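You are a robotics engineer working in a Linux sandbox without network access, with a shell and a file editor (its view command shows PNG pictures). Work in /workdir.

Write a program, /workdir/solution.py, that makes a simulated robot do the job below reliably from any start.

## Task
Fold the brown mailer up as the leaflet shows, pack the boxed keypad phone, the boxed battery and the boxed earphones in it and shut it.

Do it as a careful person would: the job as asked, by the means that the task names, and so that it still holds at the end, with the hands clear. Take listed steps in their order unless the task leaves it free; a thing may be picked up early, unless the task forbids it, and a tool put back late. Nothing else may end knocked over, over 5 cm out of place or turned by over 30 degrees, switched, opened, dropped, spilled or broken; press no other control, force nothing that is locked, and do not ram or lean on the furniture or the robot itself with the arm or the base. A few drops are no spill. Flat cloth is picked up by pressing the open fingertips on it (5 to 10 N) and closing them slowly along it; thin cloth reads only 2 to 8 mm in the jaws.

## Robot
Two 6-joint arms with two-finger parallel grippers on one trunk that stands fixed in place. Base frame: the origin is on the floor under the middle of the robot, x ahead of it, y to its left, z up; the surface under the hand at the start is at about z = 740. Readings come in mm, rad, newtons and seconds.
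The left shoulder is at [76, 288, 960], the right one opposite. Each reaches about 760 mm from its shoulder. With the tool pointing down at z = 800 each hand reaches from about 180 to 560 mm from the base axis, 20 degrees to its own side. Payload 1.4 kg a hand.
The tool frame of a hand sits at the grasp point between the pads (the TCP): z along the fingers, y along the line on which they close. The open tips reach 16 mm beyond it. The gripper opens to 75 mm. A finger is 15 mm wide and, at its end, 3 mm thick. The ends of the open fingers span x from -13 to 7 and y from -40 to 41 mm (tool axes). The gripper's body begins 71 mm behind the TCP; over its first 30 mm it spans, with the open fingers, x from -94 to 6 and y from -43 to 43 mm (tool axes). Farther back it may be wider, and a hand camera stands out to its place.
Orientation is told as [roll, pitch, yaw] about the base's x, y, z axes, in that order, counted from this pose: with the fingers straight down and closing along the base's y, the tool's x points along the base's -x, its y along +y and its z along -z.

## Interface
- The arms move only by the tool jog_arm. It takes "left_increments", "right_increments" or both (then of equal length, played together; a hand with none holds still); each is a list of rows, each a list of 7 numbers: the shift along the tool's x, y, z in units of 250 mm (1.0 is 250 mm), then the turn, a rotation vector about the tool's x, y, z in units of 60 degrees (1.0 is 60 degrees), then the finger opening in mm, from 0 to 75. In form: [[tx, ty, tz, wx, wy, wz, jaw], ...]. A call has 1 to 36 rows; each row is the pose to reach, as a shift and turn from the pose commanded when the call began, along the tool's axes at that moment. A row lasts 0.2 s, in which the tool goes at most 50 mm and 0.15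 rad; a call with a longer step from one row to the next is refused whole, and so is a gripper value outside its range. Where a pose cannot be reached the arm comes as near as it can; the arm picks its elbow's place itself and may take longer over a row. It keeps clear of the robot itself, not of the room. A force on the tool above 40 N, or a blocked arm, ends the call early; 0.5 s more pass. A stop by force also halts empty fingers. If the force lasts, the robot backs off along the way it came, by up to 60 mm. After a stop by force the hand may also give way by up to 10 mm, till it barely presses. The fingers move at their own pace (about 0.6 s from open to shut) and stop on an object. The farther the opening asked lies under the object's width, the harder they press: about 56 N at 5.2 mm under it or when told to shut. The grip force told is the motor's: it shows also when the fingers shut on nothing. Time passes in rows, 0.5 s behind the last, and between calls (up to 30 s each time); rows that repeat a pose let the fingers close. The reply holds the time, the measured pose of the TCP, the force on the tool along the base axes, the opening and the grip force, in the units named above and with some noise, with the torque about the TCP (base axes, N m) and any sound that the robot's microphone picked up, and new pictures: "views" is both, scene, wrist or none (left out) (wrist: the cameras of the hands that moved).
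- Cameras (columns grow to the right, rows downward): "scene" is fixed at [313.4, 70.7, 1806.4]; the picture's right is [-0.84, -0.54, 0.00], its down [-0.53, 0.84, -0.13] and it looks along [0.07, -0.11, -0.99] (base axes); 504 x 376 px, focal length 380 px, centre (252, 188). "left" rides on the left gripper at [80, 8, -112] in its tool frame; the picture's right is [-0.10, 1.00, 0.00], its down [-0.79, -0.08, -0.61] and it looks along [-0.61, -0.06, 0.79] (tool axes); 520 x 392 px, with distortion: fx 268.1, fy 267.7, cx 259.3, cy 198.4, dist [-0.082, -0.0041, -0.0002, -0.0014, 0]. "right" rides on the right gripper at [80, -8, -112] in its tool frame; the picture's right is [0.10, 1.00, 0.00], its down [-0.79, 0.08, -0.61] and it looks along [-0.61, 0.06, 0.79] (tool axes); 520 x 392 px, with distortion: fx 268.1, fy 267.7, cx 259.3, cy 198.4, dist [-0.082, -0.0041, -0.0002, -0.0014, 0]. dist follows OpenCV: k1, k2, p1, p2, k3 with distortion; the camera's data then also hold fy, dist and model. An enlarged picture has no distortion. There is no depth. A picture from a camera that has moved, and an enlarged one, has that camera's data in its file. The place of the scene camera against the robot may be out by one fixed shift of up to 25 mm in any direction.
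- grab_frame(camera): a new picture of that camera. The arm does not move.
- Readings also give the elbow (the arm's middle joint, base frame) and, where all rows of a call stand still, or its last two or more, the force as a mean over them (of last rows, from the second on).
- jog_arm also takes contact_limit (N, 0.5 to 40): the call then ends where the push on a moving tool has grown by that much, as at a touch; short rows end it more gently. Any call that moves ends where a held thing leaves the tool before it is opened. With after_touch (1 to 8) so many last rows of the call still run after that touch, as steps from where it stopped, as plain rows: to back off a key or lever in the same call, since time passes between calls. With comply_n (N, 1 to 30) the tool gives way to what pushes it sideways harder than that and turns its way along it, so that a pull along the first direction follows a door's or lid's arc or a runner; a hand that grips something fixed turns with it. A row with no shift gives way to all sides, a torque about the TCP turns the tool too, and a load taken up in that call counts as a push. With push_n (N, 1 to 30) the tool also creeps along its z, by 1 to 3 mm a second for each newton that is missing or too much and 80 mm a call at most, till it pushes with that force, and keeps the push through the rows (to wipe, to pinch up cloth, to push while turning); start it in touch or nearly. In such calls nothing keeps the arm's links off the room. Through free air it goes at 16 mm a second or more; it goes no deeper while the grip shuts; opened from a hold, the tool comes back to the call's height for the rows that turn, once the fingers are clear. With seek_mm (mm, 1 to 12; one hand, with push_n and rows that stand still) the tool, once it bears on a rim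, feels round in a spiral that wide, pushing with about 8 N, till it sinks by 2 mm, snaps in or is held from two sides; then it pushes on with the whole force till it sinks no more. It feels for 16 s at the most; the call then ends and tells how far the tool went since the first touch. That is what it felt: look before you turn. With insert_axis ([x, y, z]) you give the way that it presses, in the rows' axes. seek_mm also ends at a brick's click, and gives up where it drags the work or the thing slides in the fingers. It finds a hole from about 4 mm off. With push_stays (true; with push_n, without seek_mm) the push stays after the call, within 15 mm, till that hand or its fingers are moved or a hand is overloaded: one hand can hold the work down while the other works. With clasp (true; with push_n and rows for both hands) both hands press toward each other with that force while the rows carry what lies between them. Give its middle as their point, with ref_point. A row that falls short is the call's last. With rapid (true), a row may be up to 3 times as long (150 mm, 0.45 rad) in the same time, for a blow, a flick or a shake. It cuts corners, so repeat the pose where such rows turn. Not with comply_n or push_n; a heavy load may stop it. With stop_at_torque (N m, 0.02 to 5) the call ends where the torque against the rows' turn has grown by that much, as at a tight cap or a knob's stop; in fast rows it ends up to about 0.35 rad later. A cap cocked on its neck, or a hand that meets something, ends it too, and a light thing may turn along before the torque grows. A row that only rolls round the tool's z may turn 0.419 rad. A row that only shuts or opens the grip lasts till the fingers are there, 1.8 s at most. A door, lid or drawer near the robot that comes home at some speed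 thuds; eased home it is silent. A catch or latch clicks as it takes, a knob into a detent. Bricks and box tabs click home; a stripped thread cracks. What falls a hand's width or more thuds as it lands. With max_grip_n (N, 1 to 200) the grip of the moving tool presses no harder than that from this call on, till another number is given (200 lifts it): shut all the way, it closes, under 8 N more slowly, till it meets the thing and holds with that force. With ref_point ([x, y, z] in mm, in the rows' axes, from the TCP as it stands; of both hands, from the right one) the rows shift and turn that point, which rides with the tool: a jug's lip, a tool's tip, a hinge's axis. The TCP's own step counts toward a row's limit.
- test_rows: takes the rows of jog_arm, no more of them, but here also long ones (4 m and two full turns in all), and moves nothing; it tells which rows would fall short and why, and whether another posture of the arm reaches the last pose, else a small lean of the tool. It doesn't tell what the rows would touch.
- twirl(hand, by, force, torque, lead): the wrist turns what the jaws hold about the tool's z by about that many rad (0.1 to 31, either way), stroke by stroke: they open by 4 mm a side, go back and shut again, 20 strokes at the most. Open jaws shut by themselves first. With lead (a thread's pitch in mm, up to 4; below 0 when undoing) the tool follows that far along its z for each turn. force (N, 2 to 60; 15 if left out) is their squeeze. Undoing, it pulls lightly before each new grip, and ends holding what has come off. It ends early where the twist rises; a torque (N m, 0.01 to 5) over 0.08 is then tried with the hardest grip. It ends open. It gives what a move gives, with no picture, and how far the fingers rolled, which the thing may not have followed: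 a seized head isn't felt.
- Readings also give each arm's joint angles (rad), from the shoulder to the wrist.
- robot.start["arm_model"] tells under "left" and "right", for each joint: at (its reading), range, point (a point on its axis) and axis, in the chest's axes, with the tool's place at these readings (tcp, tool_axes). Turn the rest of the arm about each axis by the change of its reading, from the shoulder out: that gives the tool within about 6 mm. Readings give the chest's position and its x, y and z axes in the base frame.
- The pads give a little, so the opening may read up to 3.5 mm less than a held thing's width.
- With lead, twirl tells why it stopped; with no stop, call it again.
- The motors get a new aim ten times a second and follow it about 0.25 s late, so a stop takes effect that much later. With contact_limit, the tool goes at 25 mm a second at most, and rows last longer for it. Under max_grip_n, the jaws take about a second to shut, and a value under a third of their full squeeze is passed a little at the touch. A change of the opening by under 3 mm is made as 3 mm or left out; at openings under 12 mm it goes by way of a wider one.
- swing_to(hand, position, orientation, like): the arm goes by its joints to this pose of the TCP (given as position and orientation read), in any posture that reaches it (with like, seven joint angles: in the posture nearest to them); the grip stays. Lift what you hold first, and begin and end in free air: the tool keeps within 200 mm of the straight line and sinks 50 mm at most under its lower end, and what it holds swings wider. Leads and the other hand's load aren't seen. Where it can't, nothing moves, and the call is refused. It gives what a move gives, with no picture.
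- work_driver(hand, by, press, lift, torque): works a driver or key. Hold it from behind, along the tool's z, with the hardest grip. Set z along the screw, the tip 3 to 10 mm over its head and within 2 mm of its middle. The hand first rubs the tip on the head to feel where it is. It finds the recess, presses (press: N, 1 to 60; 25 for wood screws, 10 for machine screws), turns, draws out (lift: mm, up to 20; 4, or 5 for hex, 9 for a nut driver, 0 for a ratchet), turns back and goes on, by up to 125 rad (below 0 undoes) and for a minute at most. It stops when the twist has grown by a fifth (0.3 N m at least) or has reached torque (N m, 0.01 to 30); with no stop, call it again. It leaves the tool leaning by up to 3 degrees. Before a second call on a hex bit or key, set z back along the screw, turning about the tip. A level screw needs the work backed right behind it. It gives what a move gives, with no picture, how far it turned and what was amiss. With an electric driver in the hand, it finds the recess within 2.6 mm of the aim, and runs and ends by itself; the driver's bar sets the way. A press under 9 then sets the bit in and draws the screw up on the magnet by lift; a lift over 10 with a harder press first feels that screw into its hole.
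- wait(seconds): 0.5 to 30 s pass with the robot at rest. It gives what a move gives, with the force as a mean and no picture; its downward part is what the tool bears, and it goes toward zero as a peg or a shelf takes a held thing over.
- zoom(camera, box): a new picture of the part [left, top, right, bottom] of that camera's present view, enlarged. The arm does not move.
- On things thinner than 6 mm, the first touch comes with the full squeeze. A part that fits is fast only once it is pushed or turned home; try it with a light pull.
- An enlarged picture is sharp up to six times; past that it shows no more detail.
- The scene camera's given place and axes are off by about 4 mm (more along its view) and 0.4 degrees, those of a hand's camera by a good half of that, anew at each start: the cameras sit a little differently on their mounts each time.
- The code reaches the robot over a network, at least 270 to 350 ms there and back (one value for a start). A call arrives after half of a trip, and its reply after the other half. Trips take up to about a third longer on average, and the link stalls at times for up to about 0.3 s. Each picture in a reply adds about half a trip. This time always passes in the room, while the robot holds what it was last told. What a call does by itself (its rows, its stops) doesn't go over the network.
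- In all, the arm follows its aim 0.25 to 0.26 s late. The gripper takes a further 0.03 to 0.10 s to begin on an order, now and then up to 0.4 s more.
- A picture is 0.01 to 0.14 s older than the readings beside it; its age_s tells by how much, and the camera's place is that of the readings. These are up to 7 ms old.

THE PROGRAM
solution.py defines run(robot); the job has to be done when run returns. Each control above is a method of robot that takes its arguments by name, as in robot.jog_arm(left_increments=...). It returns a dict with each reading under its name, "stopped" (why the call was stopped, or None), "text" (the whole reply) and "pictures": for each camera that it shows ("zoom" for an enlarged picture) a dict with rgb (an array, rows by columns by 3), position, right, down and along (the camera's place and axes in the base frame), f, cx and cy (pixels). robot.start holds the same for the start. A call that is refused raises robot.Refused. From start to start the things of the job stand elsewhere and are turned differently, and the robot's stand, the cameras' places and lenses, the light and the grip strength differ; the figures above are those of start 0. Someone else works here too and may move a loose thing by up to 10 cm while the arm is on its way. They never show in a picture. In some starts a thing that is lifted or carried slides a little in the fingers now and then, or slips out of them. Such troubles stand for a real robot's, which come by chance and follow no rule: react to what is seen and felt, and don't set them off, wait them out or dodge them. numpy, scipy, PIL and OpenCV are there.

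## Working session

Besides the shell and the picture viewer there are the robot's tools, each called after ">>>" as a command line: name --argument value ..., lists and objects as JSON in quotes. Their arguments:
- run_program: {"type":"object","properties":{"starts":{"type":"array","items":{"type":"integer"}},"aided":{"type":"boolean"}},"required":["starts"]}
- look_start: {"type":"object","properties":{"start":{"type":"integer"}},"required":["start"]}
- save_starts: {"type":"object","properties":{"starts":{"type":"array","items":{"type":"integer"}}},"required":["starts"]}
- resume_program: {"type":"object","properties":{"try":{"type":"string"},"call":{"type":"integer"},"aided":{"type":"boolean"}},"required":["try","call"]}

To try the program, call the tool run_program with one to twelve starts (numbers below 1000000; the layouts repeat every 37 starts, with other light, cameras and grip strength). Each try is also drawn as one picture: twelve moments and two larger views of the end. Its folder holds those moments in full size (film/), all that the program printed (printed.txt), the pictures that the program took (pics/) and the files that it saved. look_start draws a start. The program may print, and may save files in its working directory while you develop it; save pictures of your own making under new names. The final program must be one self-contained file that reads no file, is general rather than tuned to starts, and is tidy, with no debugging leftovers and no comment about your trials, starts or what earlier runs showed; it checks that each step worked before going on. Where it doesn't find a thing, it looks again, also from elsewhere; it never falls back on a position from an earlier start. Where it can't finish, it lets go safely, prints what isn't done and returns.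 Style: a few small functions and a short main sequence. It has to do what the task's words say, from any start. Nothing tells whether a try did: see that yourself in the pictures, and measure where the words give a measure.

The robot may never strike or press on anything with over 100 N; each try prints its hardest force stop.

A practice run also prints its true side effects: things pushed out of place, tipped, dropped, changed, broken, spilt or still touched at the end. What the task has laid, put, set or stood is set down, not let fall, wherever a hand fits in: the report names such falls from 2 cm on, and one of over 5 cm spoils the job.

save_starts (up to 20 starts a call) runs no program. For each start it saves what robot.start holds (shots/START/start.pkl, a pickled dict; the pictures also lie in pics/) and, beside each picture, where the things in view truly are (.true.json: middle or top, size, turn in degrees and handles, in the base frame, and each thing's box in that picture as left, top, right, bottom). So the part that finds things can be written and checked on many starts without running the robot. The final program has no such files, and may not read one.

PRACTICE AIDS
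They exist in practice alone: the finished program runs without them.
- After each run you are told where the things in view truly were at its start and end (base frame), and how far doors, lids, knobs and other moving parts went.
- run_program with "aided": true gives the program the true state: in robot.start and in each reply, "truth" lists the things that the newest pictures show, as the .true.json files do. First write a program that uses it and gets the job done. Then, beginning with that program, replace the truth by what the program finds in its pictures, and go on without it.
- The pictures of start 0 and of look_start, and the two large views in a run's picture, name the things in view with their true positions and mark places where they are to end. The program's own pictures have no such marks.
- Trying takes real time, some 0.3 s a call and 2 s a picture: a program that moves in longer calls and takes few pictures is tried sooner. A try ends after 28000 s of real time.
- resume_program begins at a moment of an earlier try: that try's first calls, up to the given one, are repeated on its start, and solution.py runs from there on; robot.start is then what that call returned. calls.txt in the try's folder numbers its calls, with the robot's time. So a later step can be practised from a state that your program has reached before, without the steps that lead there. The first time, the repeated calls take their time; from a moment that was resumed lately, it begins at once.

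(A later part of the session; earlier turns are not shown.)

```bash
cd /workdir; cat src/e_job.py src/f_fold.py
```

```text
# ---------------------------------------------------------------- the work place

class Job:
    """The robot's arms and sight, and the mailer."""

    def __init__(self, robot):
        self.robot, self.arms = robot, Arms(robot)
        self.scene = View(robot.start["pictures"]["scene"])
        self.box = Mailer(*find_blank(self.scene))
        self.sight = Sight(self.arms, self.box)
        self.table, self.goods = Table([self.scene]), goods()

    def move(self, ways, step=40, steady=False, **options):
        for side in ways:
            self.arms[side].extra = self.arms[side].extra * steady
        if not self.arms.move(ways, step, **options):
            raise Failed("an arm met something unforeseen")

    def follow(self, ways, firm, step=9, most=12, slack=4):
        """Move in short steps; the `firm` hands make up for their lag, with up to `most` N. False if they cannot."""
        arms = self.arms
        last = {side: replace(arms[side].aim, force=arms[side].aim.force - arms[side].extra) for side in ways}
        for n in range(max(map(len, ways.values()))):
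            goal = {side: way[min(n, len(way) - 1)] for side, way in ways.items()}
            parts = max(gap((last[side].place(aim.tip), last[side].R), (aim.point, aim.R), step, 0.25) for side, aim in goal.items())
            for share in np.arange(1, parts + 1) / parts:
                aims = {side: last[side].toward(aim, share) for side, aim in goal.items()}
                for _ in range(4):
                    self.move({side: [replace(aim, force=aim.force + arms[side].extra)] for side, aim in aims.items()}, step / 2, steady=True)
                    lag = {side: aims[side].point - arms[side].tip() for side in firm}
                    for side in firm:
                        force = arms[side].aim.force + 0.8 * arms[side].force_for(lag[side])
                        arms[side].extra = force * min(1, most / np.linalg.norm(force)) - aims[side].force
                    if max(map(np.linalg.norm, lag.values())) < slack:
                        break
                if max(map(np.linalg.norm, lag.values())) > 4 * slack:
                    return False
            last = goal
        return True

    def views(self, ways):
        """Move the hands and take their cameras' pictures once they are at rest."""
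        self.move({side: way + way[-1:] * 2 for side, way in ways.items()}, views="wrist")
        return [View(self.arms.reply["pictures"][NAME[side]], self.arms[side]) for side in ways]

    def look(self, ways):
        return sum(map(self.sight.fit, self.views(ways)))

    def measure(self, ways, folds):
        """Find the mailer, and the angles of these creases within their ranges, from the ends of the ways."""
        if self.sight.search(self.views(ways), folds) < 40:
            raise Failed("the mailer is not where it was")

    def overview(self, middle, radius):
        """An enlarged view by the scene camera of the room around a point."""
        self.sight.adopt(self.sight.gather(), self.scene)
        rows, columns = self.scene.project(middle + radius * np.r_[np.eye(3)[:2], -np.eye(3)[:2]])
        height, width = self.scene.brown.shape
        half = np.hypot(rows[0] - rows[2], columns[0] - columns[2]) / 2 * np.array([width / height, 1])
        centre = np.array([columns.mean(), rows.mean()])
        box = np.clip([centre - half, centre + half], 0, [width, height]).ravel()
        view = View(self.robot.zoom(camera="scene", box=[int(edge) for edge in box])["pictures"]["zoom"])
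        self.sight.adopt(self.sight.gather(), view)
        return view


def parked(side, height=160):
    return Aim(np.array([270, 330.0 * side, TABLE + height]), yaw(0) * [-1, 1, -1], 0)


LOOKOUTS = [((-60, 170, 120), (0, -15), 0), ((70, 140, 80), (10, -55), 10), ((30, 110, 80), (0, -68), 0),
            ((-50, 130, 150), (20, -10), 20), ((20, 130, 90), (40, -10), -90), ((40, 120, 90), (30, 0), 0)]


def calibrate(job):
    """Learn the arms' errors by viewing the flat blank in many postures."""
    seen = job.sight.fit(job.scene)
    for side in NAME:
        seen += job.sight.fit(View(job.robot.start["pictures"][NAME[side]], job.arms[side]))
    job.look({side: [parked(side, 200)] for side in NAME})
    job.sight.fit(job.overview(job.box.place, 300))
    around = Mailer(400, 0, 0)
    seen = [job.look({side: [around.aim(side, *lookout)] for side in NAME}) for lookout in LOOKOUTS]
    if np.median(seen) < 150:
        raise Failed("the mailer is not to be found")


PIVOT = np.array([50.0, 0, 0])                               # middle of the least circle around the blank
SPOTS = np.array([(x, y, 0) for x in range(-105, 290, 20) for y in range(-210, 211, 20)
                  if (PATTERN[y + 286:y + 315, x + 286:x + 315] >= 0).mean() > 0.93])


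def between(start, goal, share):
    """The blank on its way from one place to another."""
    heading = start.heading + share * ((goal.heading - start.heading + 180) % 360 - 180)
    a, b = (box.place + yaw(box.heading) @ PIVOT for box in (start, goal))
    return Mailer(*(a + share * (b - a) - yaw(heading) @ PIVOT)[:2], heading)


def pins(job, stages):
    """Two spots far apart on the blank that the left and the right hand can follow through the stages."""
    paths = np.array([box.place + SPOTS @ yaw(box.heading).T for box in stages])
    ease = {}
    for side in NAME:
        reach = np.linalg.norm(paths[..., :2] - [60, 300 * side], axis=2)
        ease[side] = np.min([reach - 240, 500 - reach, paths[..., 0] - 255, job.table.inside(paths) - 15], axis=(0, 1))
    apart = np.linalg.norm(SPOTS[:, None] - SPOTS, axis=2)
    aside = (paths[:, :, None, 1] - paths[:, None, :, 1]).min(0) - 180
    ease = np.minimum(np.minimum(ease[LEFT][:, None], ease[RIGHT]), aside)
    score = np.where(ease > 0, np.minimum(apart, 330) + np.minimum(ease, 30), 0)
    left, right = np.unravel_index(score.argmax(), score.shape)
    return {LEFT: SPOTS[left], RIGHT: SPOTS[right]} if score.max() > 190 else None


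def drag(job, stages, spots, press=7.0):
    """Two fingertips press on spots of the flat card and take it through the stages."""
    box, ways = job.box, {}
    for side, spot in spots.items():
        path = np.array([stage.place + yaw(stage.heading) @ spot for stage in stages]) + 4 * UP
        pulls = [(press * 0.42 + 0.2) * unit(step) for step in np.gradient(path, axis=0) + 1e-6]
        tool = Mailer(0, 0, 0).aim(side, (0, 0, 0), (10, -15), -60).R
        down = [(path[0] + 50 * UP, 0 * UP), (path[0] + 10 * UP, 0 * UP), (path[0], -UP), (path[0], -press * UP)]
        along = [(point, pull - press * UP) for point, pull in zip(path, pulls)]
        up = [(path[-1], -press * UP), (path[-1], -press * UP), (path[-1] + 5 * UP, 0 * UP), (path[-1] + 50 * UP, 0 * UP)]
        ways[side] = [Aim(point, tool, 0, TIP, force) for point, force in down + along + up]
    job.move({side: way[:2] for side, way in ways.items()})
    job.move({side: way[2:] for side, way in ways.items()}, 14)
    box.place, box.heading = stages[-1].place, stages[-1].heading


def stroke(job, goal):
    """Drag the blank as far toward the goal as the hands can follow it in one go."""
    for share in (1, 0.7, 0.5, 0.35, 0.25, 0.15):
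        stages = [between(job.box, goal, part) for part in np.linspace(0, share, 9)]
        spots = pins(job, stages) if abs(stages[-1].heading - job.box.heading) < 70 else None
        if spots:
            return drag(job, stages, spots)
    raise Failed("the mailer lies out of reach")


def find_again(job):
    """Find the flat blank anew, with the hands out of the way."""
    box = job.box
    job.move({side: [parked(side)] for side in NAME})
    view = job.overview(box.place, 380)
    box.place[0], box.place[1], box.heading = find_blank(view)
    job.sight.unsettle(POSE, [5, 5, 2])
    if job.sight.fit(view) < 80:
        raise Failed("the mailer is not to be found")


def place_blank(job, goal):
    box = job.box
    for _ in range(12):
        if np.linalg.norm(goal.place - box.place) < 15 and abs((goal.heading - box.heading + 180) % 360 - 180) < 5:
            return
        stroke(job, goal)
        meant = box.place.copy(), box.heading; find_again(job); note('drag meant %s %.0f saw %s %.1f' % (fmt(meant[0][:2]), meant[1], fmt(box.place[:2], 1), box.heading))
    raise Failed("the mailer does not slide to the work place")


# ---------------------------------------------------------------- folding the end walls and their ears

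BACK, FRONT, LID, TUCK = ("back", 0), ("front", 0), ("lid", 0), ("tuck", 0)
END = {BACK: 1, FRONT: -1}
EDGE, HEEL = (4, 0, 16), (-4.5, 0, 16)                       # the shut tips at their straight and their slanted edge
FLAT, WORK, NEAR = (Mailer(x, -10, 0) for x in (400, 450, 422))


def ear(wall, side):
    return wall[0] + " ear", side


def read(table, angle):
    """The values that a table, with angles in its first column, gives for an angle."""
    angles, *columns = np.transpose(table)
    return [np.interp(angle, angles, column) for column in columns]


def slant(lean, twist):
    """Lean and twist of a hand that comes in from its side, leaning along the line on which it closes."""
    s, c = sincos(twist)
    return (lean * s, -lean * c), twist


def hold(job, side, spot, lean, twist, force, height=30):
    """Aims that set the shut fingers down on the card and press."""
    return [job.box.aim(side, (*spot, z), lean, twist, 0, np.multiply(force, share))
            for z, share in ((height, 0), (14, 0), (5, 0.1), (5, 1))]


def shifted(job, side, aim, *shifts):
    """The aim, without its force, moved by each of these shifts in the mailer's frame."""
    return [replace(aim, point=aim.point + yaw(job.box.heading) @ [x, y * side, z], force=np.zeros(3)) for x, y, z in shifts]


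def rise(job, side, height=30):
    """Aims that ease a hand's pressure and lift it straight up."""
    return shifted(job, side, job.arms[side].aim, (0, 0, 3), (0, 0, height))


def aside(job, side):
    """Where a hand waits, clear of the box and with a view of it."""
    return job.box.aim(side, (-20, 200, 140), (10, -45))


def above(job, side):
    """Where a hand sees the raised lid against the table."""
    return job.box.aim(side, (-50, 150, 260), (20, -15))


def gate(job, side, twist=-90):
    """Where a hand turns on its way in over the floor, or out."""
    return job.box.aim(side, (-10, 170, 110), (5, -28), twist)


def hold_front(job, side, height=38):
    """Pinch the front wall, stand it upright, draw the box to the near work place and press it down."""
    def grip(angle, z, jaw, force=0):
        x = -59 - 50 * sincos(angle)[1]
        return box.aim(side, (x, 48, z), (0, -22), -90, jaw, (0, -0.15 * force, -force))
    box = job.box
    rest, box.angle[FRONT] = box.angle[FRONT], 90
    job.move({side: [gate(job, side), grip(rest, 95, 44)]})
    job.move({side: [grip(rest, height, 44)] * 2 + [grip(90, height, 20)] + [grip(90, height, 0)] * 4}, 20)
    if np.linalg.norm(box.place - NEAR.place) > 15 or abs(box.heading) > 5:
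        box.place, box.heading = NEAR.place.copy(), NEAR.heading
        job.move({side: [grip(90, height, 0, 0.5)] * 2}, 8)
    job.move({side: [grip(90, height, 0, 13)]})
    job.measure({-side: [aside(job, -side)]}, {BACK: (box.angle[BACK] - 12, 95)})


def let_go(job, side, jaw=36):
    """Ease a hand's pressure, open it, and lift it out."""
    eased, up = shifted(job, side, job.arms[side].aim, (0, 0, 1), (0, 10, 60))
    job.move({side: [eased] * 2 + [replace(eased, jaw=jaw)] * 4 + [replace(up, jaw=jaw), gate(job, side)]}, 25)


def survey(job, folds, lookout=aside):
    job.measure({side: [lookout(job, side)] for side in NAME}, folds)


def scrape(job, side, flap, x, edge, peak, push=8):
    """Lift a flat flap by the friction of one pad on its cut edge."""
    def pad(angle, out=0, push=0, lift=0, z=0.5):
        box = job.box.folded({(flap, side): angle})
        return box.aim(side, (x, edge + out, z), (0, -8), 0, 56, (0, -push, lift), (1, 28, 16), flap)
    job.move({side: [pad(0, 8, z=50), pad(0, 8, z=8)]}, 25)
    job.move({side: [pad(0, 8, 0, -1), pad(0, 8, 0, -3), pad(0, 8, 0, -3), pad(0, 3, 1, -2), pad(0, 0, 2, -2)]
              + [pad(0, 0, push, lift) for lift in np.arange(-2, 1.1, 0.5)]}, 4)
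    job.move({side: [pad(angle, 0, push, 1) for angle in np.linspace(5, peak, 5)]}, 3)
    job.move({side: [pad(peak, 0, 1, 1), pad(peak - 5, 12), pad(peak / 2, 25)]}, 10)


def loosen_ear(job, wall):
    """Bend a wall's left ear off the table, so that a finger fits under it."""
    end, flap = END[wall], ear(wall, LEFT)
    for _ in range(4):
        if job.box.angle[flap] > 8:
            return
        job.move({RIGHT: hold(job, RIGHT, (15 * end + 15, 48), (14, -22), -90, (0, -3, -17))}, 25)
        scrape(job, LEFT, flap[0], 83 * end, 149.5, 48)
        job.measure({LEFT: [job.box.aim(LEFT, (70 * end - 10, 190, 70), (5, -35), 10, 75)]}, {flap: (0, 45)})
        job.move({RIGHT: rise(job, RIGHT)})
    raise Failed("an ear does not come off the table")


PRIES = {                                   # wall's angle, finger's y and z on the wall, its lean, twist and roll
    BACK: [(0, 100, 3, 66, 35, 0), (3, 98, 2, 66, 35, 0), (10, 94, 0, 66, 35, 0), (20, 91, -2, 68, 30, 8),
           (40, 90, -3, 72, 20, 20), (64, 90, -3, 74, 12, 33)],
    FRONT: [(0, 100, 3, 66, 30, 0), (3, 98, 2, 66, 30, 0), (10, 93, 0, 66, 28, 0), (20, 92, -2, 66, 28, 0),
            (40, 91, -3, 66, 28, 0), (60, 90, -3, 63, 32, 0), (85, 90, -3, 58, 38, 0)]}


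def pry(job, wall):
    """Wedge the lower one of the open fingers under the ear and raise the wall on it."""
    end, table = END[wall], PRIES[wall]
    peak, rest = table[-1][0], table[-1][0] / 2
    outer, inner = (112, 84) if wall == BACK else (107, 97)

    def finger(angle, push=0, lift=0, x=outer, out=0, up=0):
        y, z, lean, twist, roll = read(table, angle)
        return job.box.folded({wall: angle}).aim(LEFT, (x * end, y + out, z + up), *slant(lean, twist), 75,
                                                 (0, -push, lift), (3, 37.5, 16), wall[0], -roll)
    holder = (hold(job, RIGHT, (10, 15), (15, -25), -90, (2, -3, -18)) if wall == BACK else
              hold(job, RIGHT, (5, 28), (14, -27), -95, (-1.5, -4, -17)))
    job.move({LEFT: [job.box.aim(LEFT, (inner * end, 175, 30), *slant(50, 20), 75, tip=(3, 37.5, 16)),
                     finger(0, x=inner, out=70, up=17), finger(0, x=inner, out=60, up=3)], RIGHT: holder}, 25)
    job.move({LEFT: [finger(0, 0, -0.5, inner + 3, 45), finger(0, 1, 0, 104, 20, 1), finger(0, 2, -0.5, out=3), finger(0, 4)]}, 6)
    job.move({LEFT: [finger(3, 4, 5)]}, 3); note('3', LEFT)
    job.follow({LEFT: [finger(row[0], 3 if row[0] < 30 or wall == BACK else 1, 5) for row in table[2:]]}, [LEFT], most=9); note('pried', LEFT)
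    job.move({LEFT: [finger(0.77 * peak, lift=1.5), finger(rest, up=-3), finger(rest, x=inner + 10, out=80)]}, 12)
    job.measure({LEFT: [job.box.aim(LEFT, (65 * end, 200, 65), (10, -48), 10, 75), job.box.aim(LEFT, (30 * end + 10, 185, 135), (15, -35), 5)]},
                {wall: (0, 70), ear(wall, LEFT): (0, 90)})
    job.move({RIGHT: rise(job, RIGHT)})


BACK_PUSH = [                               # wall's angle, finger's place on the blank, its lean and twist, its push
    (30, 184, 108, -24, 20, -74, 15, 2), (55, 184, 108, -14, 11, -75, 8, 2), (75, 184, 108, -8, 0, -72, 0, 2),
    (95, 184, 108, -4, -7, -66, -6, 2), (122, 184, 108, -3, -8, -54, -8, 2), (132, 150, 69, -3, -8, -38, -35, 3),
    (142, 114, 30, -3, -8, -24, -70, 5), (155, 114, 30, -3, -8, -24, -70, 10), (170, 114, 30, -3, -8, -24, -70, 14)]


def push_back(job):
    """Bend the back wall forward by the lid's wing and let it spring back. Once it stands half way,
    the other hand holds a side flap instead of the floor, and the finger slides down onto the wall and irons it."""
    rest = job.box.angle[BACK]
    peak, after = (170, 85) if rest > 52 else (122, 62)

    def finger(angle, share=0, out=0, off=0):
        x, y, z, *lean, twist, push = read(BACK_PUSH, angle)
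        return job.box.folded({BACK: angle}).aim(LEFT, (x, y + out, z - off), lean, twist, 0,
                                                 np.array([-0.25, 0, 1]) * push * share, EDGE, "back")

    def holder(angle):
        lean, force = read([(55, 18, 16), (75, 28, 14), (95, 38, 11), (120, 47, 9)], angle)
        return (hold(job, RIGHT, (10, 157), (5, -28), 0, (1, -3, -16)) if peak > 130 else
                hold(job, RIGHT, (-30, 22), (lean, -10), -90, (2.3, 0, -force)))
    angles = [row[0] for row in BACK_PUSH if rest + 15 < row[0] <= peak]
    job.move({LEFT: [finger(rest, out=92, off=-15), finger(rest, out=67)], RIGHT: holder(0)}, 25)
    job.move({LEFT: [finger(rest, off=2), finger(rest + 10, 0.25)]}, 12)
    for angle in angles:
        job.follow({LEFT: [finger(angle, 1)], RIGHT: holder(angle)[-1:]}, [LEFT], step=18, most=3 + read(BACK_PUSH, angle)[-1], slack=7); note('%d'%angle, LEFT, RIGHT)
    angles = [angle for angle in angles[-2::-1] if angle > after] + [after]
    job.move({LEFT: [finger(angle, 0.4 * (angle > after)) for angle in angles] + [finger(after, off=5), finger(after, out=72, off=5)],
              RIGHT: [holder(angle)[-1] for angle in angles]}, 20)
    job.measure({LEFT: [job.box.aim(LEFT, (40, 210, 150), (10, -45), 10), job.box.aim(LEFT, (-30, 190, 170), (20, -35), 25)]},
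                {BACK: (15, 110), **{ear(BACK, side): (-50, 40) for side in NAME}})
    job.move({RIGHT: rise(job, RIGHT)})


def push_front(job):
    """Ride up the front wall with the fingers' slanted edge and press it nearly flat onto the floor."""
    def finger(angle, off=0, share=1, y=65):
        lean, twist, down = read([(45, 36, 55, 0.5), (80, 32, 18, 0.5), (100, 15, 0, 6), (125, 10, 0, 6), (150, 18, 0, 1), (175, 22, 0, 1)], angle)
        s, c = sincos(max(135 - lean - angle, 0))
        return job.box.folded({FRONT: angle}).aim(LEFT, (-122 + 20 * c, y, -20 * s - off), (lean, -22), twist, 0,
                                                  np.array([down, 0, 4.5]) * share, HEEL, "front")

    def holder(angle):
        pull, force = read([(40, 1, 16), (90, 1.5, 16), (120, 1, 16), (150, 0.5, 9), (170, 0, 9)], angle)
        return hold(job, RIGHT, (30, 25), (15, -22), -95, (-pull, -3, -force))
    rest, peak = job.box.angle[FRONT], 178
    job.move({LEFT: [finger(rest + 10, 25, 0, 170), finger(rest, 10, 0, 130)], RIGHT: holder(rest)}, 25)
    job.move({LEFT: [finger(rest, 8, 0), finger(rest + 10, 0, 0.3)]}, 10)
    angles = np.linspace(rest + 25, peak, 8)
    job.follow({LEFT: [finger(angle) for angle in angles], RIGHT: [holder(angle)[-1] for angle in angles]}, [LEFT], step=12, most=11, slack=6); note('peak', LEFT, RIGHT)
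    job.move({LEFT: [finger(angle, 0, (angle - 90) / (peak - 90)) for angle in np.linspace(peak, 90, 5)[1:]]
              + [finger(90, 15, 0), finger(90, 15, 0, 170)]}, 15)
    job.move({RIGHT: rise(job, RIGHT, 12) + [job.box.aim(RIGHT, (0, 60, 70), (16, -18), -92), gate(job, RIGHT)]})
    survey(job, {FRONT: (30, 110), **{ear(FRONT, side): (-50, 40) for side in NAME}})


def raise_wall(job, wall):
    """Stand an end wall up. Card springs back by half, so it has to be bent nearly flat onto the floor."""
    job.move({RIGHT: [gate(job, RIGHT)]})
    for _ in range(7):
        if job.box.angle[wall] > 82:
            return
        if job.box.angle[wall] < 18:
            loosen_ear(job, wall)
            pry(job, wall)
        else:
            (push_back if wall == BACK else push_front)(job)
    raise Failed("the %s wall does not stay up" % wall[0])


def centre(job):
    """Slide the box to the work place by its flat side flaps."""
    box = job.box
    for _ in range(4):
        if np.linalg.norm(box.place - WORK.place) < 15 and abs(box.heading) < 5:
            return
        drag(job, [between(box, WORK, share) for share in np.linspace(0, 1, 5)], {side: (-25, 190 * side, 0) for side in NAME})
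        survey(job, {})
    raise Failed("the mailer does not slide to the work place")


def bend(job, side, fold, spot, postures, force, lead=25, way=(0, 1, 0.25)):
    """Push a panel at a spot with the shut fingers, up to the last angle of their postures, and let it spring back.
    The postures are rows of angle, lean and twist; the fingers come and go along `way`."""
    def finger(angle, push=0):
        *lean, twist = read(postures, angle)
        return job.box.folded({fold: angle}).aim(side, (*spot, -4), lean, twist, 0, (0, 0, push), EDGE, fold[0])
    rest, peak = job.box.angle[fold], postures[-1][0]
    first, after = finger(rest - lead), max(0.55 * peak, rest)
    job.move({side: shifted(job, side, first, np.multiply(way, 70) + 50 * UP, np.multiply(way, 40))})
    job.move({side: [first]}, 12); note('at', side)
    job.follow({side: [finger(angle, force) for angle in np.linspace(min(rest + 15, peak), peak, 8)]}, [side], step=16, most=3 * force, slack=5); note('peak', side)
    job.move({side: [finger(peak + share * (after - peak), force * (1 - share)) for share in (0.3, 0.65, 1)]
              + shifted(job, side, finger(after - 4), np.multiply(way, 15), np.multiply(way, 80) + 20 * UP)}, 15); note('off', side)
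    job.box.angle[fold] = after


EAR_STROKES = [                             # wall, the ear's angle below which the stroke is needed, postures
    (BACK, 40, [(-62, 0, -55, -45), (-38, 8, -55, -30), (0, 15, -55, -15), (40, 15, -55, 0), (70, 15, -55, 15), (100, 22, -49, 30)]),
    (BACK, 72, [(25, 10, -48, -114), (60, 20, -48, -114), (90, 15, -48, -105), (125, 15, -47, -100), (160, 25, -45, -90)]),
    (FRONT, 72, [(0, 30, -40, -75), (70, 30, -40, -60), (110, 18, -44, -65), (160, 2, -46, -75)])]


def fold_ears(job, side):
    """Swing both ears of a side in between the walls."""
    ears = [ear(wall, side) for wall in END]
    for _ in range(3):
        hold_front(job, -side)
        for wall, below, postures in EAR_STROKES:
            if job.box.angle[ear(wall, side)] < below:
                bend(job, side, ear(wall, side), (74 * END[wall], 139), postures, 1.5, 25 + 5 * END[wall])
        let_go(job, -side)
        survey(job, {**{flap: (-40, 110) for flap in ears}, **{wall: (60, 100) for wall in END}})
        if min(job.box.angle[flap] for flap in ears) >= 72:
            return
    raise Failed("the ears do not stay in")
```

```bash
cd /workdir; cat src/g_sides.py src/h_goods.py src/i_lid.py src/j_main.py
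```

```text
# ---------------------------------------------------------------- the double side walls

def rolled(job, side, outer, curl):
    """The mailer with a side's outer wall at an angle and its two further creases curled by so much in all."""
    rim = min(0.7 * curl, 90)
    return job.box.folded({("outer", side): outer, ("rim", side): rim, ("inner", side): curl - rim})


def lift_side(job, side):
    """Bend a side flap off the table by the friction of one pad on its cut edge."""
    def pad(angle, out=0, push=0, lift=0, z=0.5):
        box = rolled(job, side, angle, min(angle, 20))
        return box.aim(side, (-30, 229 + out, z), (angle / 3, -8 - angle / 3), 0, 56, (0, -push, lift), (1, 28, 16), "inner")
    job.move({side: [pad(0, 8, z=50), pad(0, 8, z=8)]}, 25)
    job.move({side: [pad(0, 8, 0, -1), pad(0, 8, 0, -3), pad(0, 8, 0, -3), pad(0, 3, 1, -2), pad(0, 0, 2, -2)]
              + [pad(0, 0, 7, lift) for lift in np.arange(-2, 1.1, 0.5)]
              + [pad(angle, 0, push, 1.2) for angle, push in ((3, 6), (10, 5), (20, 4), (35, 3), (60, 2.5))]}, 4); note('lifted', side, -side)
    job.move({side: [pad(45, 0, 1, 0.5), pad(30, 3), pad(25, 25)]}, 10)
    job.measure({side: [aside(job, side)]}, {("outer", side): (0, 60), ("rim", side): (0, 15)})


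def square_back(job, side):
    """Nudge the back wall upright, till its ears stand on the floor."""
    def finger(angle, push=0, y=122):
        return job.box.folded({BACK: angle}).aim(side, (175, y, -4), (6, -64), -20, 0, (0, 0, push), EDGE, "back")
    rest = job.box.angle[BACK]
    job.move({side: [finger(rest - 10, y=175)]})
    job.move({side: [finger(rest - 10)]}, 20)
    job.follow({side: [finger(rest + 3, 0.5), finger(99, 1.5)]}, [side], most=3); note('square', side, -side)
    job.move({side: [finger(85), finger(85, y=185)]}, 15); note('off', side)
    job.box.angle[BACK] = 90


ROLL = [                                    # outer wall's angle, curl, finger's lean, jaw, push inward and down, its depth
    (70, 20, -55, 0, 1.2, -0.4, -1.5), (88, 25, -50, 0, 1.7, 0, -1.5), (90, 50, -40, 20, 1.8, 1.5, -1.5),
    (90, 75, -25, 52, 1.2, 2.5, -1.5), (90, 90, -15, 58, 0.5, 2.8, -1.5), (90, 105, -8, 56, 0, 2.7, 0),
    (90, 120, -3, 51, 0, 2.4, 0), (90, 130, 0, 46, 0, 2.2, 0), (90, 140, 0, 40, 0, 1.8, 0),
    (90, 150, 0, 34, 0, 1.5, 0), (90, 160, 0, 27, 0, 1, 0)]


def roll_side(job, side):
    """Stand the outer wall up, curl the inner one down inside it with one finger, and pinch the two together."""
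    def finger(outer, curl, lean, jaw, inward, down, z, y=214):
        aim = rolled(job, side, outer, curl).aim(side, (-22, y, z), (22, lean), 0, jaw, tip=(1, -jaw / 2, 16), on="inner")
        return replace(aim, force=yaw(job.box.heading) @ [0, -inward * side, -down])

    def pinch(jaw, down=0.5, z=20):
        return job.box.aim(side, (-21, 101 - max(jaw, 10) / 2, z), (22, 0), 0, jaw, (0, 0, -down))
    rest = job.box.angle["outer", side]
    job.move({side: [finger(rest, 10, -50, 0, 0, 0, -18, 260)]})
    job.move({side: [finger(rest, 10, -55, 0, 0, 0, -18)]}, 12); note('under', side)
    for row in [(rest + 15, 15, -55, 0, 0.7, -0.8, -6)] + ROLL:
        job.follow({side: [finger(*row)]}, [side], step=15, most=5, slack=4 + (row[1] < 100))
        if row[1] in (25, 90, 130, 160): note('%d %d' % row[:2], side)
    job.move({side: [pinch(20)] * 2 + [pinch(13)] * 3})
    job.move({side: [pinch(7)] * 4}); note('7', side)
    job.move({side: [pinch(7, 0)] + [pinch(20, 0)] * 4 + [pinch(20, 0, 90)]}); note('up', side)
    job.box.angle.update({("outer", side): 90, ("rim", side): 80, ("inner", side): 99})


def seat_tabs(job, side, push):
    """Press the double wall down while the other hand pushes its inner foot out, over the slots."""
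    def rim(z, down=0, inward=0):
        return job.box.aim(side, (-12, 81, z), (22, -52), 0, 0, (0, -inward, -down))

    def foot(y, z, push=0):
        return job.box.aim(-side, (-12, -y, z), (22, -36), 0, 0, (0, -push, 0))
    over = job.box.aim(-side, (-15, 60, 130), (22, -25))
    job.move({side: [gate(job, side, 0), rim(90)], -side: [over, foot(40, 90)]})
    job.move({side: [rim(73), rim(66, 1), rim(65, 5)], -side: [foot(70, 30), foot(78, 15)]}, 10); note('on', side, -side)
    job.move({side: [rim(65, 5, push / 3)] * 2 + [rim(65, 2.5 * push, push / 3)] * 3, -side: [foot(87, 14, 1), foot(88, 14, push)]}, 5); note('push', side, -side)
    job.move({side: [rim(65, 8)], -side: [foot(75, 15)]}, 10)
    job.move({side: [rim(67), rim(95), gate(job, side, 0)], -side: [foot(40, 90), over]})


def fold_side(job, side):
    """Raise a side's outer wall and roll its inner wall over the ears, till both tabs have clicked into the floor."""
    locked = job.arms.clicks + 2
    hold_front(job, -side)
    square_back(job, side)
    for _ in range(4):
        if job.box.angle["outer", side] < 15:
            lift_side(job, side)
    roll_side(job, side)
    let_go(job, -side)
    job.box.angle.update({BACK: 87, FRONT: 88})
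    for push in (4, 6, 8):
        survey(job, {})
        if job.arms.clicks >= locked:
            return
        seat_tabs(job, side, push)
    raise Failed("the tabs of the %s wall do not lock" % NAME[side])


# ---------------------------------------------------------------- the goods

PAD = (0, 0, 9)                                              # the part of the pads that holds a good
LIFT = 32
BERTHS = {                                  # place in the box, heading for the left hand, tilt, the leans that fit in
    "phone": ((12, 0, CARD), -90, 14, (25, 15, 35)),
    "battery": ((0, 33, CARD + 19), 0, 0, (30, 38, 24)),
    "earphones": ((0, -33, CARD + 19), 0, 0, (30, 38, 24))}


def grasp(place, heading, lean, up=0, jaw=0, down=0):
    """The aim that holds a good across its width, leaning along its length."""
    return Mailer(*place[:2], heading).aim(LEFT, (0, 0, place[2] - TABLE + 11 + up), (lean, 0), 0, jaw, (0, 0, -down), PAD)


def ease(job, side, aim):
    """How far an arm stays, at an aim, from its limits, the trunk and what stands beside the table."""
    parts, radii = np.array([aim.place(part) for part in ((80, 0, -121), (-75, 0, -72), (-44, 0, -166))]), np.array([25, 45, 80])
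    trunk = np.hypot(np.maximum(parts[:, 0] - 163, 0), np.maximum(parts[:, 2] - 875, 0))
    room = np.minimum(trunk, job.table.margins(parts)[:, 1] + 25) - radii
    return min(*room, 150 * inverse(side, aim.place((0, 0, 0)), aim.R)[1])


def way_to_take(job, place, heading, leans):
    """Hand, heading and lean for taking a good that lies so, or None."""
    side = min(NAME, key=lambda side: abs(place[1] - 300 * side))
    ways = [(side, turn, lean) for lean in leans for turn in heading % 180 - np.array([0, 180])]
    scores = [min(30, *(ease(job, side, grasp(place, turn, lean, up)) for up in (0, 75))) for _, turn, lean in ways]
    return ways[np.argmax(scores)] if max(scores) > 10 else None


def seen_in(job, good, views, height=0):
    for view in views:
        job.sight.adopt(job.sight.gather(), view)
        if good.spot(view, job.table, height):
            return True
    return False


SEARCH = [((270, 330, 160), (0, 0), 0), ((400, 230, 230), (5, 10), 20), ((480, 300, 230), (25, -5), 0), ((290, 240, 230), (-15, 5), 40)]


def seek(job, good):
    """Look for a good on the table, from more and more places."""
    for posture in SEARCH:
        views = job.views({side: [Mailer(0, 0, 0).aim(side, *posture, jaw=75)] for side in NAME})
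        halves = (job.overview(np.array([480, 270.0 * side, TABLE]), 330) for side in sorted(NAME, reverse=good.size[0] > 100))
        if seen_in(job, good, halves) or seen_in(job, good, views):
            return True
    return False


def draw_near(job, good):
    """Press a fingertip on a good that no hand can take, and slide it to where one can."""
    side = min(NAME, key=lambda side: abs(good.place[1] - 300 * side))
    way = unit([450, 300 * side, TABLE] - good.place)
    reach = good.place - [60, 300 * side, TABLE]

    def finger(shift, up, press=0):
        lean = np.interp(np.linalg.norm(reach + shift * way), [200, 450, 640], [-25, 10, 45])
        aim = grasp(good.place + shift * way, np.degrees(np.arctan2(reach[1], reach[0])), lean, good.size[2] - 10 + up)
        return replace(aim, tip=TIP, force=press * (0.45 * way * (shift > 0) - UP))
    job.move({side: [parked(side), finger(0, 60), finger(0, 10)]})
    job.move({side: [finger(0, 0, 1), finger(0, 0, 5), finger(5, 0, 5), finger(100, 0, 5), finger(100, 3), finger(100, 60)]}, 12)
    job.move({side: [parked(side)]})
    good.place = good.place + 100 * way


def take(job, good, side, heading, lean):
    """Look at a good from just above it, and lift it. Gives the heading at which it is held, or None."""
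    meant, jaw = good.place, min(good.size[1] + 24, 75)
    halfway = grasp((meant + [330, 330 * side, TABLE]) / 2, heading / 2, lean / 2, 110, jaw)
    job.move({side: [replace(parked(side), jaw=jaw)]})
    found = seen_in(job, good, job.views({side: [halfway, grasp(meant, heading, lean, 75, jaw)]}))
    turn = (good.heading - heading + 90) % 180 - 90; note('hover %s %s %.0f m%.0f' % (good.name, fmt(good.place), good.heading, good.misfit))
    if found and np.linalg.norm(good.place - meant) < 25 and abs(turn) < 15:
        heading += turn
        job.move({side: [grasp(good.place, heading, lean, up, jaw) for up in (40, 15, 0, 0)] + [grasp(good.place, heading, lean)] * 4}, 20); note('grip', side)
        if abs(job.arms[side].width - good.size[1] + 2) < 5:
            if job.arms.move({side: [grasp(good.place, heading, lean, LIFT)]}, 20, carrying=True):
                return heading
    if not found:
        good.place = None
    job.move({side: shifted(job, side, replace(job.arms[side].aim, jaw=75), (0, 0, 0), (0, 0, 0), (0, 0, 70)) + [parked(side)]})


def set_down(job, good, side, way, final):
    """Carry a good along the way and let go of it once it rests at the final aim.
    Where the way is barred, the good goes back to where it lay. True if it has arrived."""
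    def lower(way, end):
        return (job.arms.move({side: way + shifted(job, side, end, (0, 0, 25))}, 35, carrying=True) and
                job.arms.move({side: shifted(job, side, end, (0, 0, 4)) + [end] * 2}, 8, carrying=True))
    arm = job.arms[side]
    back = [*way[::-1], arm.aim], shifted(job, side, arm.aim, (0, 0, -LIFT))[0]
    arrived = lower(way, final); note('down', side)
    if not arrived and arm.width > 20:
        nearest = np.argmin([np.linalg.norm(aim.point - arm.aim.point) for aim in back[0]])
        lower(back[0][nearest:], back[1])
    held = arm.width > 20
    opened = replace(arm.aim, jaw=good.size[1] + 9 if held else 0, force=np.zeros(3))
    job.move({side: [opened] * 4 + shifted(job, side, opened, (0, 0, 75 if held else 20))}, 20)
    return arrived and held


def busy_map(job, stages):
    """For each cell of GRID, its distance from where the blank will pass and the hands will work."""
    free = np.ones(GRID.shape[:2], np.uint8)
    for box in stages:
        x, y, _ = np.moveaxis(np.clip((GRID - box.place) @ yaw(box.heading) + 300.5, 0, 599).astype(int), -1, 0)
        free[PATTERN[y, x] >= 0] = 0
    x, y, _ = np.moveaxis((GRID - stages[-1].place) @ yaw(stages[-1].heading), -1, 0)
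    free[(x > -160) & (y < 330) & ((y > -280) & (x < 140) | (y > -150) & (x < 290))] = 0
    return 4 * cv2.distanceTransform(free, cv2.DIST_L2, 5)


def distance(busy, good, place, heading):
    corners = np.array([(x, y, 0) for x in (-0.5, 0, 0.5) for y in (-0.5, 0.5)]) * good.size @ yaw(heading).T + place
    return map_coordinates(busy, ((corners - GRID[0, 0])[:, :2] / 4).T, order=1).min()


def shelve(job, good, busy):
    """Move a good to the nearest free place from which a hand can pack it."""
    way = way_to_take(job, good.place, good.heading, (15, 25, 0, 35, -15, 42, -28))
    if way is None:
        return draw_near(job, good)
    side, heading, lean = way
    others = [other.place for other in job.goods if other is not good and other.place is not None] + [job.box.place]
    places = [np.array([x, y * side, TABLE]) for x in range(300, 601, 20) for y in range(230, 461, 15)]
    options = [(min(distance(busy, good, place, turn), 25) * 20 - np.linalg.norm(place - good.place) / 2 - abs(turn) / 4, n, turn)
               for n, place in enumerate(places) for turn in (0, -45 * side, -90 * side)
               if job.table.inside(place) > 25 + good.size[0] / 2 and np.linalg.norm(others - place, axis=1).min() > 60 + good.size[0] / 2]
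    for _, n, turn in sorted(options, reverse=True):
        if min(ease(job, side, grasp(places[n], turn, lean, up)) for up in (0, 75)) > 15 and way_to_take(job, places[n], turn, BERTHS[good.name][3]):
            heading = take(job, good, side, heading, lean)
            if heading is not None:
                over = [grasp((good.place + places[n]) / 2, (heading + turn) / 2, lean, LIFT), grasp(places[n], turn, lean, LIFT)]
                held = set_down(job, good, side, over, grasp(places[n], turn, lean, down=1))
                good.place, good.heading = places[n] if held else None, turn
                job.move({side: [parked(side)]})
            return
    raise Failed("there is no room for the %s" % good.name)


def clear_goods(job, stages):
    """Move the goods out of the way of the blank, which is to pass through the stages."""
    busy = busy_map(job, stages)
    for good in job.goods:
        seek(job, good)
    for good in job.goods * 4:
        if (good.place is not None or seek(job, good)) and distance(busy, good, good.place, good.heading) < 8:
            shelve(job, good, busy)


def lay_in(job, good, side, heading, lean):
    """Take a good and lay it in its berth."""
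    (x, y, z), turn, tilt, _ = BERTHS[good.name]
    box = job.box

    def over(y, z, down=0):
        aim = grasp(box.place + yaw(box.heading) @ [x, y, z], box.heading + turn * side, lean, down=down)
        return replace(aim, R=rot(yaw(box.heading) @ np.radians([0, -tilt, 0])) @ aim.R)
    heading = take(job, good, side, heading, lean)
    if heading is not None:
        beside = over(250 * side, 90)
        turning = grasp((good.place + beside.point) / 2 * [1, 1, 0] + TABLE * UP, (heading + box.heading + turn * side) / 2, lean, 70)
        if set_down(job, good, side, [turning, beside, over(y, 90)], over(y, z + 0.45 * tilt, 1)):
            job.move({side: [over(y, 105)]})
        job.move({side: [over(250 * side, 105)]})


def packed(job, good):
    """Whether a good is seen to lie inside the box."""
    box, height = job.box, BERTHS[good.name][0][2]
    for side in NAME:
        views = job.views({side: [box.aim(side, (-25, 75, 150), (12, -12), -20, 75)], -side: [aside(job, -side)]})[:1]
        job.move({side: [aside(job, side)]})
        if seen_in(job, good, views, height) and (abs(box.local(LEFT, good.place)[:2]) < [38, 62]).all():
            return True
    return False


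def pack(job, number):
    good = job.goods[number]
    for _ in range(6):
        if good.place is None and not seek(job, good):
            break
        way = way_to_take(job, good.place, good.heading, BERTHS[good.name][3])
        if way is None:
            shelve(job, good, busy_map(job, [job.box]))
            continue
        survey(job, {})
        lay_in(job, good, *way)
        if packed(job, good):
            return
        good.place = None
    raise Failed("the %s is not in the box" % good.name)


# ---------------------------------------------------------------- the lid

OVER_GOODS = 48
TUCK_STROKE = [(-25, 15, -42, -30), (10, 10, -42, -28), (45, 10, -40, -30), (90, 20, -30, -40), (142, 30, -28, -60)]
WING_STROKE = [(0, 5, -56, 30), (60, 10, -53, 30), (100, 28, -52, 30), (135, 42, -50, 35), (182, 52, -44, 40)]


def fold_tuck(job):
    """One hand pinches the lid and presses the box down by it; the other bends the tuck flap over."""
    def grip(jaw, out=0, down=0):
        aim = job.box.aim(RIGHT, (190 + out, 70 + out, 1.5), (0, -45), 90, jaw, on="lid", roll=90 - job.box.angle[BACK] - job.box.angle[LID])
        return replace(aim, force=-down * UP)
    turning = job.box.aim(RIGHT, (20, 200, 200), (10, -40), 45, 50)
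    for _ in range(4):
        survey(job, {LID: (-25, 40), TUCK: (0, 100)}, above)
        if job.box.angle[TUCK] > 60:
            return
        job.move({RIGHT: [turning, grip(50, 65)]})
        job.move({RIGHT: [grip(50)] * 2 + [grip(0)] * 5 + [grip(0, 0, 9)]}, 20); note('grip', RIGHT)
        bend(job, LEFT, TUCK, (278, 5), TUCK_STROKE, 3); note('bent', RIGHT)
        job.move({RIGHT: [grip(0)] * 2 + [grip(40)] * 4 + [grip(40, 65), turning]}, 25)
    raise Failed("the tuck flap does not stay bent")


def fold_wing(job, side):
    wing = "wing", side
    for _ in range(3):
        hold_front(job, -side, OVER_GOODS)
        bend(job, side, wing, (168, 125), WING_STROKE, 1.5, 15)
        let_go(job, -side)
        survey(job, {LID: (-10, 40), wing: (0, 95)}, above)
        if job.box.angle[wing] > 75:
            return
    raise Failed("the lid's %s wing does not stay in" % NAME[side])


def tuck_in(job):
    """Take the corner of lid and tuck flap between the fingertips, so that the flap passes inside the front wall,
    lower it, and press the lid home with the rear fingertip. The other hand stands behind the box as a stop."""
    def cage(lid, tuck, push=0, along=0, slack=0):
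        box = job.box.folded({LID: lid, TUCK: tuck})
        x, lean, roll = read([(0, 274, -52, 2), (40, 274, -38, -3), (61, 273, -30, -21), (74, 268, -28, -28)], lid)
        depth = box.local(LEFT, box.aim(LEFT, (x, 0, 0), on="tuck").point, "lid")[2]
        jaw = min(depth / sincos(lid + roll)[1] + slack, 75)
        return box.aim(LEFT, (x, -15, 0), (0, lean), -90, jaw, (along, 0, push), (4, -jaw / 2, 16), "tuck", roll)

    def press(lid, down):
        return job.box.folded({LID: lid}).aim(LEFT, (192, -15, 0), (0, -25), -90, 70, (0, 0, down), (4, 35, 16), "lid", -8)

    def stop(x, y, z, down=0):
        return job.box.aim(RIGHT, (x, y, z), (-3, -53), 0, 0, (0, 0, -down), EDGE)
    lid, tuck = job.box.angle[LID], job.box.angle[TUCK]
    behind = [job.box.aim(RIGHT, (45, 180, 120), (18, -50)), stop(80, 110, 40), stop(75, 25, 22)]
    job.move({RIGHT: behind})
    job.follow({RIGHT: [stop(64, 20, 12)]}, [RIGHT], step=15, most=2, slack=2.5); note('stop', RIGHT)
    job.move({RIGHT: [stop(64, 20, 2, 1), stop(64, 20, 2, 11)]}, 6, steady=True); note('stop', RIGHT)
    job.move({LEFT: shifted(job, LEFT, cage(lid, tuck, slack=14), (0, 100, 50), (0, 0, 25), (0, 0, 6))}, 25); note('over', LEFT)
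    for stage in [(lid, 95, 2, 0, 6), (lid, 108, 3, 0.5)] + [(angle, 113, 2.8, 2.5) for angle in (10, 25, 40, 52, 62, 74) if angle > lid]:
        job.follow({LEFT: [cage(*stage)]}, [LEFT], step=12, most=7); note('%d %d' % stage[:2], LEFT, RIGHT)
    job.move({LEFT: [press(76, 5)]}, 10); note('open', LEFT)
    job.move({LEFT: [press(84, 6), press(92, 8), press(92, 8)]}, 8); note('pressed', LEFT)
    job.move({LEFT: rise(job, LEFT, 70) + [replace(above(job, LEFT), jaw=70)], RIGHT: [stop(66, 20, 6)] + behind[::-1]}); note('up', LEFT)
    job.box.angle.update({LID: 90, TUCK: 90})
    survey(job, {LID: (20, 92), TUCK: (40, 110)})


def shut(job):
    for _ in range(4):
        tuck_in(job)
        if job.box.angle[LID] > 78:
            return
        survey(job, {LID: (-10, 70), TUCK: (40, 110)}, above)
    raise Failed("the lid does not stay shut")


# ---------------------------------------------------------------- the job

def lay_out(job):
    """Move the goods aside and slide the blank in front of the robot."""
    clear_goods(job, [between(job.box, FLAT, share) for share in np.linspace(0, 1, 13)])
    place_blank(job, FLAT)


STEPS = [
    ("finding the mailer", calibrate),
    ("laying it out", lay_out),
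    ("raising the back wall", raise_wall, BACK),
    ("sliding the mailer to the work place", centre),
    ("raising the front wall", raise_wall, FRONT),
    ("folding the left ears", fold_ears, LEFT),
    ("folding the right ears", fold_ears, RIGHT),
    ("folding the left wall", fold_side, LEFT),
    ("folding the right wall", fold_side, RIGHT),
    ("packing the phone", pack, 0),
    ("packing the battery", pack, 1),
    ("packing the earphones", pack, 2),
    ("folding the tuck flap", fold_tuck),
    ("folding the left wing", fold_wing, LEFT),
    ("folding the right wing", fold_wing, RIGHT),
    ("shutting the lid", shut)]
```

```bash
cd /workdir; cat dev/harness.py dev/runner.py; cat dry; ls dev; ls runs | tail -12; ls runs/063_start12 runs/063_start12/pics | head -80
```

```text
# ======== practice harness
import pickle, sys, os
np.set_printoptions(precision=2,suppress=True,linewidth=200)
def say(*a): open('notes.txt','a').write(' '.join(map(str,a))+'\n')
def fmt(v,d=0): return '('+' '.join('%.*f'%(d,x) for x in v)+')'
class Spy:
    def __init__(s,r,n=0): s._r=r; s.n=n; s.start=r.start; s.last=r.start; s.Refused=r.Refused; s.log=[]; s.pics=[]
    def __getattr__(s,k):
        def call(**a):
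            r=s.last=getattr(s._r,k)(**a); s.n+=1
            for key in r:
                if 'reach' in key or 'sound' in key or 'heard' in key: say('  !',s.n,key[:22],str(r[key])[:110])
            if r.get('stopped'): say('  STOP',s.n,r['stopped'][:100])
            s.log.append({**{x:r[x] for x in r if x!='pictures'},'n':s.n})
            if r.get('pictures'): s.pics.append({**r,'n':s.n})
            return r
        return call
TN={'front wall':'front','back wall':'back','lid':'lid','tuck flap':'tuck','front ear':'front ear','back ear':'back ear','outer wall':'outer','wall top':'rim','inner wall':'inner','lid wing':'wing'}
def true_angles(r):
    out={}
    for t in r.get('truth') or []:
        if 'now' in t:
            w=t['name'].split()[2:]; s={'left':1,'right':-1}.get(w[0],0); out[TN[' '.join(w[abs(s):])],s]=t['now']
    return out
def true_pose(r):
    for t in r.get('truth') or []:
        if t['name']=='brown mailer': return np.array([*t['centre'][:2],TABLE]),(t['yaw']+270)%360-180,t['tilt']
def short(k): return ''.join(w[0] for w in k[0].split())+{0:k[0][1:3],1:'L',-1:'R'}[k[1]]
G={'seen':{}}
def note(tag,*sides,sync=False):
    r=G['spy'].last; arms,box=G['arms'],G['box']; T=true_angles(r); P=true_pose(r)
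    ch=' '.join('%s=%g'%(short(k),v) for k,v in T.items() if abs(v-G['seen'].get(k,0))>.9); G['seen'].update(T)
    m='' if not P or fmt(P[0][:2])+str(P[1:])==G.get('pose') else 'M%s h%d t%d'%(fmt(P[0][:2]),P[1],P[2])
    if P: G['pose']=fmt(P[0][:2])+str(P[1:])
    say(G['spy'].n,tag,*['%s%s F%s%s'%(NAME[s][0],fmt(box.local(s,arms[s].tip())),fmt(yaw(-box.heading)@arms[s].force()*[1,s,1],1),' w%.0f'%arms[s].width if arms[s].aim.jaw or arms[s].width>1 else '') for s in sides],m,ch)
    if sync and P: box.place,box.heading=P[:2]; box.angle.update(T)
_search=Sight.search
def _s2(self,views,folds):
    n=_search(self,views,folds); T=true_angles(G['spy'].last); b=self.box; P=true_pose(G['spy'].last)
    say(G['spy'].n,' see',n,fmt(b.place[:2],1),'%.1f'%b.heading,'/%s %d'%(fmt(P[0][:2]),P[1]) if P else '',' '.join('%s=%.1f/%s'%(short(f),b.angle[f],T.get(f)) for f in folds)); return n
Sight.search=_s2
def checkpoint(name):
    j=G['job']; a=j.arms; d={k:v for k,v in vars(j).items() if k not in('robot','arms','box','sight','scene','table','goods')}; d['_t']=vars(j.table); d['_g']=[(g.place,g.heading) for g in j.goods]
    pickle.dump(dict(n=G['spy'].n,arms={s:dict(command=a[s].command,error=a[s].error,aim=vars(a[s].aim)) for s in NAME},box=vars(j.box),sight=(j.sight.state,j.sight.doubt),scene=j.scene.lens,rest=d),open('ck_%s.pkl'%name,'wb')); say('== checkpoint',name,G['spy'].n,'t=%.0f'%G['spy'].last.get('time',0)); print(name+':%d'%G['spy'].n,end=' ')
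def begin(robot,resume=None):
    spy=G['spy']=Spy(robot)
    if resume:
        import glob
        d=pickle.load(open(glob.glob('/workdir/runs/%s*/ck_%s.pkl'%resume)[0],'rb')); spy.n=d['n']
        j=Job.__new__(Job); j.robot=spy; j.arms=arms=Arms(spy); j.box=Mailer(0,0,0); vars(j.box).update(d['box']); j.scene=View(d['scene']); j.sight=Sight(arms,j.box); j.sight.state,j.sight.doubt=d['sight']; vars(j).update(d['rest'])
        j.goods=goods()
        if '_t' in d['rest']:
            j.table=Table.__new__(Table); vars(j.table).update(j._t)
            for g,v in zip(j.goods,j._g): g.place,g.heading=v
        else: j.table=Table([j.scene])
        for s in NAME: vars(arms[s]).update(d['arms'][s]); arms[s].aim=Aim(**d['arms'][s]['aim'])
    else: j=Job(spy)
    G.update(job=j,arms=j.arms,box=j.box); return j
def end():
    pickle.dump(G['spy'].log,open('log.pkl','wb')); pickle.dump(G['spy'].pics,open('pics.pkl','wb'))

def run(robot):
    job=begin(robot,RESUME)
    try: main(job)
    except SystemExit: print('aborted')
    except Failed as e: print('FAILED',e,G['spy'].n); say('FAILED',e)
    finally: end()
#!/usr/bin/env python
import sys; sys.path.insert(0,'/workdir/dev')
from dry import *
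checkpoint=lambda n:None
true_angles=lambda r:{}
import builtins,dry as _d; _d.checkpoint=checkpoint
exec(compile(open('/workdir/dev/%s.py'%sys.argv[1]).read(),'x','exec'))
o=dict(a.split('=') for a in sys.argv[2:])
box=Mailer(*eval(o.get('at','440,18,-3.9')))
box.angle.update(globals().get('ASSUME',{}))
arms=DryArms(box)
PEAK={}; CAMS=[]
def EXPECT(s,f,r):
    if s.box.angle[f]>75: return s.box.angle[f]
    pk=max([a[2][f] for a in s.arms.all]); return max(np.interp(pk,[0,8,14,37,64,125,160,172],[0,0,3,14,26,66,86,92]),0) if pk>s.box.angle[f] else s.box.angle[f]
class DrySight:
    def __getattr__(s,k): return lambda *a,**k:300
class DryJob(Job):
    def __init__(s): s.arms=arms; s.box=box; s.sight=DrySight(); s.scene=None
    def look(s,ways): s.move(ways); return 500
    def move(s,ways,step=40,**k): s.arms.move(ways,step)
    def follow(s,ways,*a,**k): s.arms.move(ways,9); return True
    def measure(s,ways,folds): s.move(ways); s.box.angle.update({f:EXPECT(s,f,r) for f,r in folds.items()}); s.arms.state=dict(s.box.angle); CAMS.extend(camview(s.box,k,w[-1]) for k,w in ways.items() if 'cam' in o)
    def overview(s,*a): return None
    def views(s,ways): s.move(ways); CAMS.extend(camview(s.box,k,w[-1]) for k,w in list(ways.items())[:1] if 'cam' in o); return [None]
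job=DryJob()
def fake_goods(job,k):
    import pickle,json
    job.table=Table([View(pickle.load(open(f'/workdir/shots/{k}/start.pkl','rb'))['pictures']['scene'])]); job.goods=goods()
    T={t['name'].split()[-1]:t for t in json.load(open(f'/workdir/shots/{k}/pics/000_scene.true.json'))['things']}
    for g in job.goods: g.place=np.r_[T[g.name]['centre'][:2],TABLE]; g.heading=T[g.name]['yaw']; g.misfit=0
    def seen(job,g,v,h=0):
        job.arms[1].width=job.arms[-1].width=g.size[1]-2
        if h: g.place=job.box.place.copy()
        return True
    _d.seen_in=seen
    return T
if 'PRE' in globals(): PRE(job)
globals()[o.get('f','main')](job)
for k,rec,_ in arms.out:
    if rec: print(k,*[t for v,t in rec.values()])
print('rows',arms.rowcount,'aims',len(arms.all))
if 'show' in o: arms.show(eval(o['show']+','),**({'views':eval(o['views'])} if 'views' in o else {}),scale=float(o.get('scale',.8)))
if 'cam' in o: mont(CAMS,'/workdir/dev/a.png',4)
a.png
an1.py
an2.py
an3.py
an4.py
an5.py
armfit.py
armfit2.py
b.png
c.png
c1.py
c2.py
cache
cal26.pkl
clear.py
dj.py
dry.py
e1.py
e10.py
e2.py
e3.py
e4.py
e5.py
e6.py
e6b.py
e7.py
e8.py
e9.py
f_fold_old.py
fit0.py
full.py
geo.py
harness.py
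hist.py
kin.py
last_x3.py
lg.py
lib0.py
lib1.py
lib2.py
maps.py
mont.py
o1.py
p1.py
p10.py
p11.py
p12.py
p2.py
p3.py
p4.py
p5.py
p6.py
p7.py
p8.py
p9.py
plan.py
rect.py
runner.py
sc0.png
sc1.png
sc2.png
t_kin.py
tops.py
tops2.py
tr.py
v1.py
v2.py
v3.py
v4.py
v5.py
v6.py
v7.py
v8.py
views.pkl
x1.py
x10.py
x11.py
x12.py
x13.py
x14.py
x15.py
x16.py
x17.py
x18.py
x19.py
x2.py
x20.py
x21.py
x22.py
x3.py
x4.py
x5.py
x6.py
x7.py
x8.py
x9.py
zone.npy
zone.png
054_start30
055_start30
056_start30
057_start30
058_start30
059_start30
060_start30
061_start30
062_start24
063_start0
063_start12
063_start9
runs/063_start12:
calls.txt
ck_s0.pkl
ck_s1.pkl
ck_s2.pkl
ck_s3.pkl
ck_s4.pkl
ck_s5.pkl
ck_s6.pkl
ck_s7.pkl
ck_s8.pkl
ck_s9.pkl
film
film.png
log.pkl
notes.txt
pics
pics.pkl
printed.txt
solution.py

runs/063_start12/pics:
000_left.json
000_left.png
000_right.json
000_right.png
000_scene.json
000_scene.png
001_left.json
001_left.png
001_right.json
001_right.png
002_zoom.json
002_zoom.png
004_left.json
004_left.png
004_right.json
004_right.png
005_left.json
005_left.png
005_right.json
005_right.png
007_left.json
007_left.png
007_right.json
007_right.png
008_left.json
008_left.png
008_right.json
008_right.png
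010_left.json
010_left.png
010_right.json
010_right.png
011_left.json
011_left.png
011_right.json
011_right.png
013_left.json
013_left.png
013_right.json
013_right.png
014_zoom.json
014_zoom.png
015_zoom.json
015_zoom.png
016_left.json
016_left.png
016_right.json
016_right.png
018_zoom.json
018_zoom.png
019_zoom.json
019_zoom.png
020_left.json
020_left.png
020_right.json
020_right.png
021_zoom.json
021_zoom.png
```

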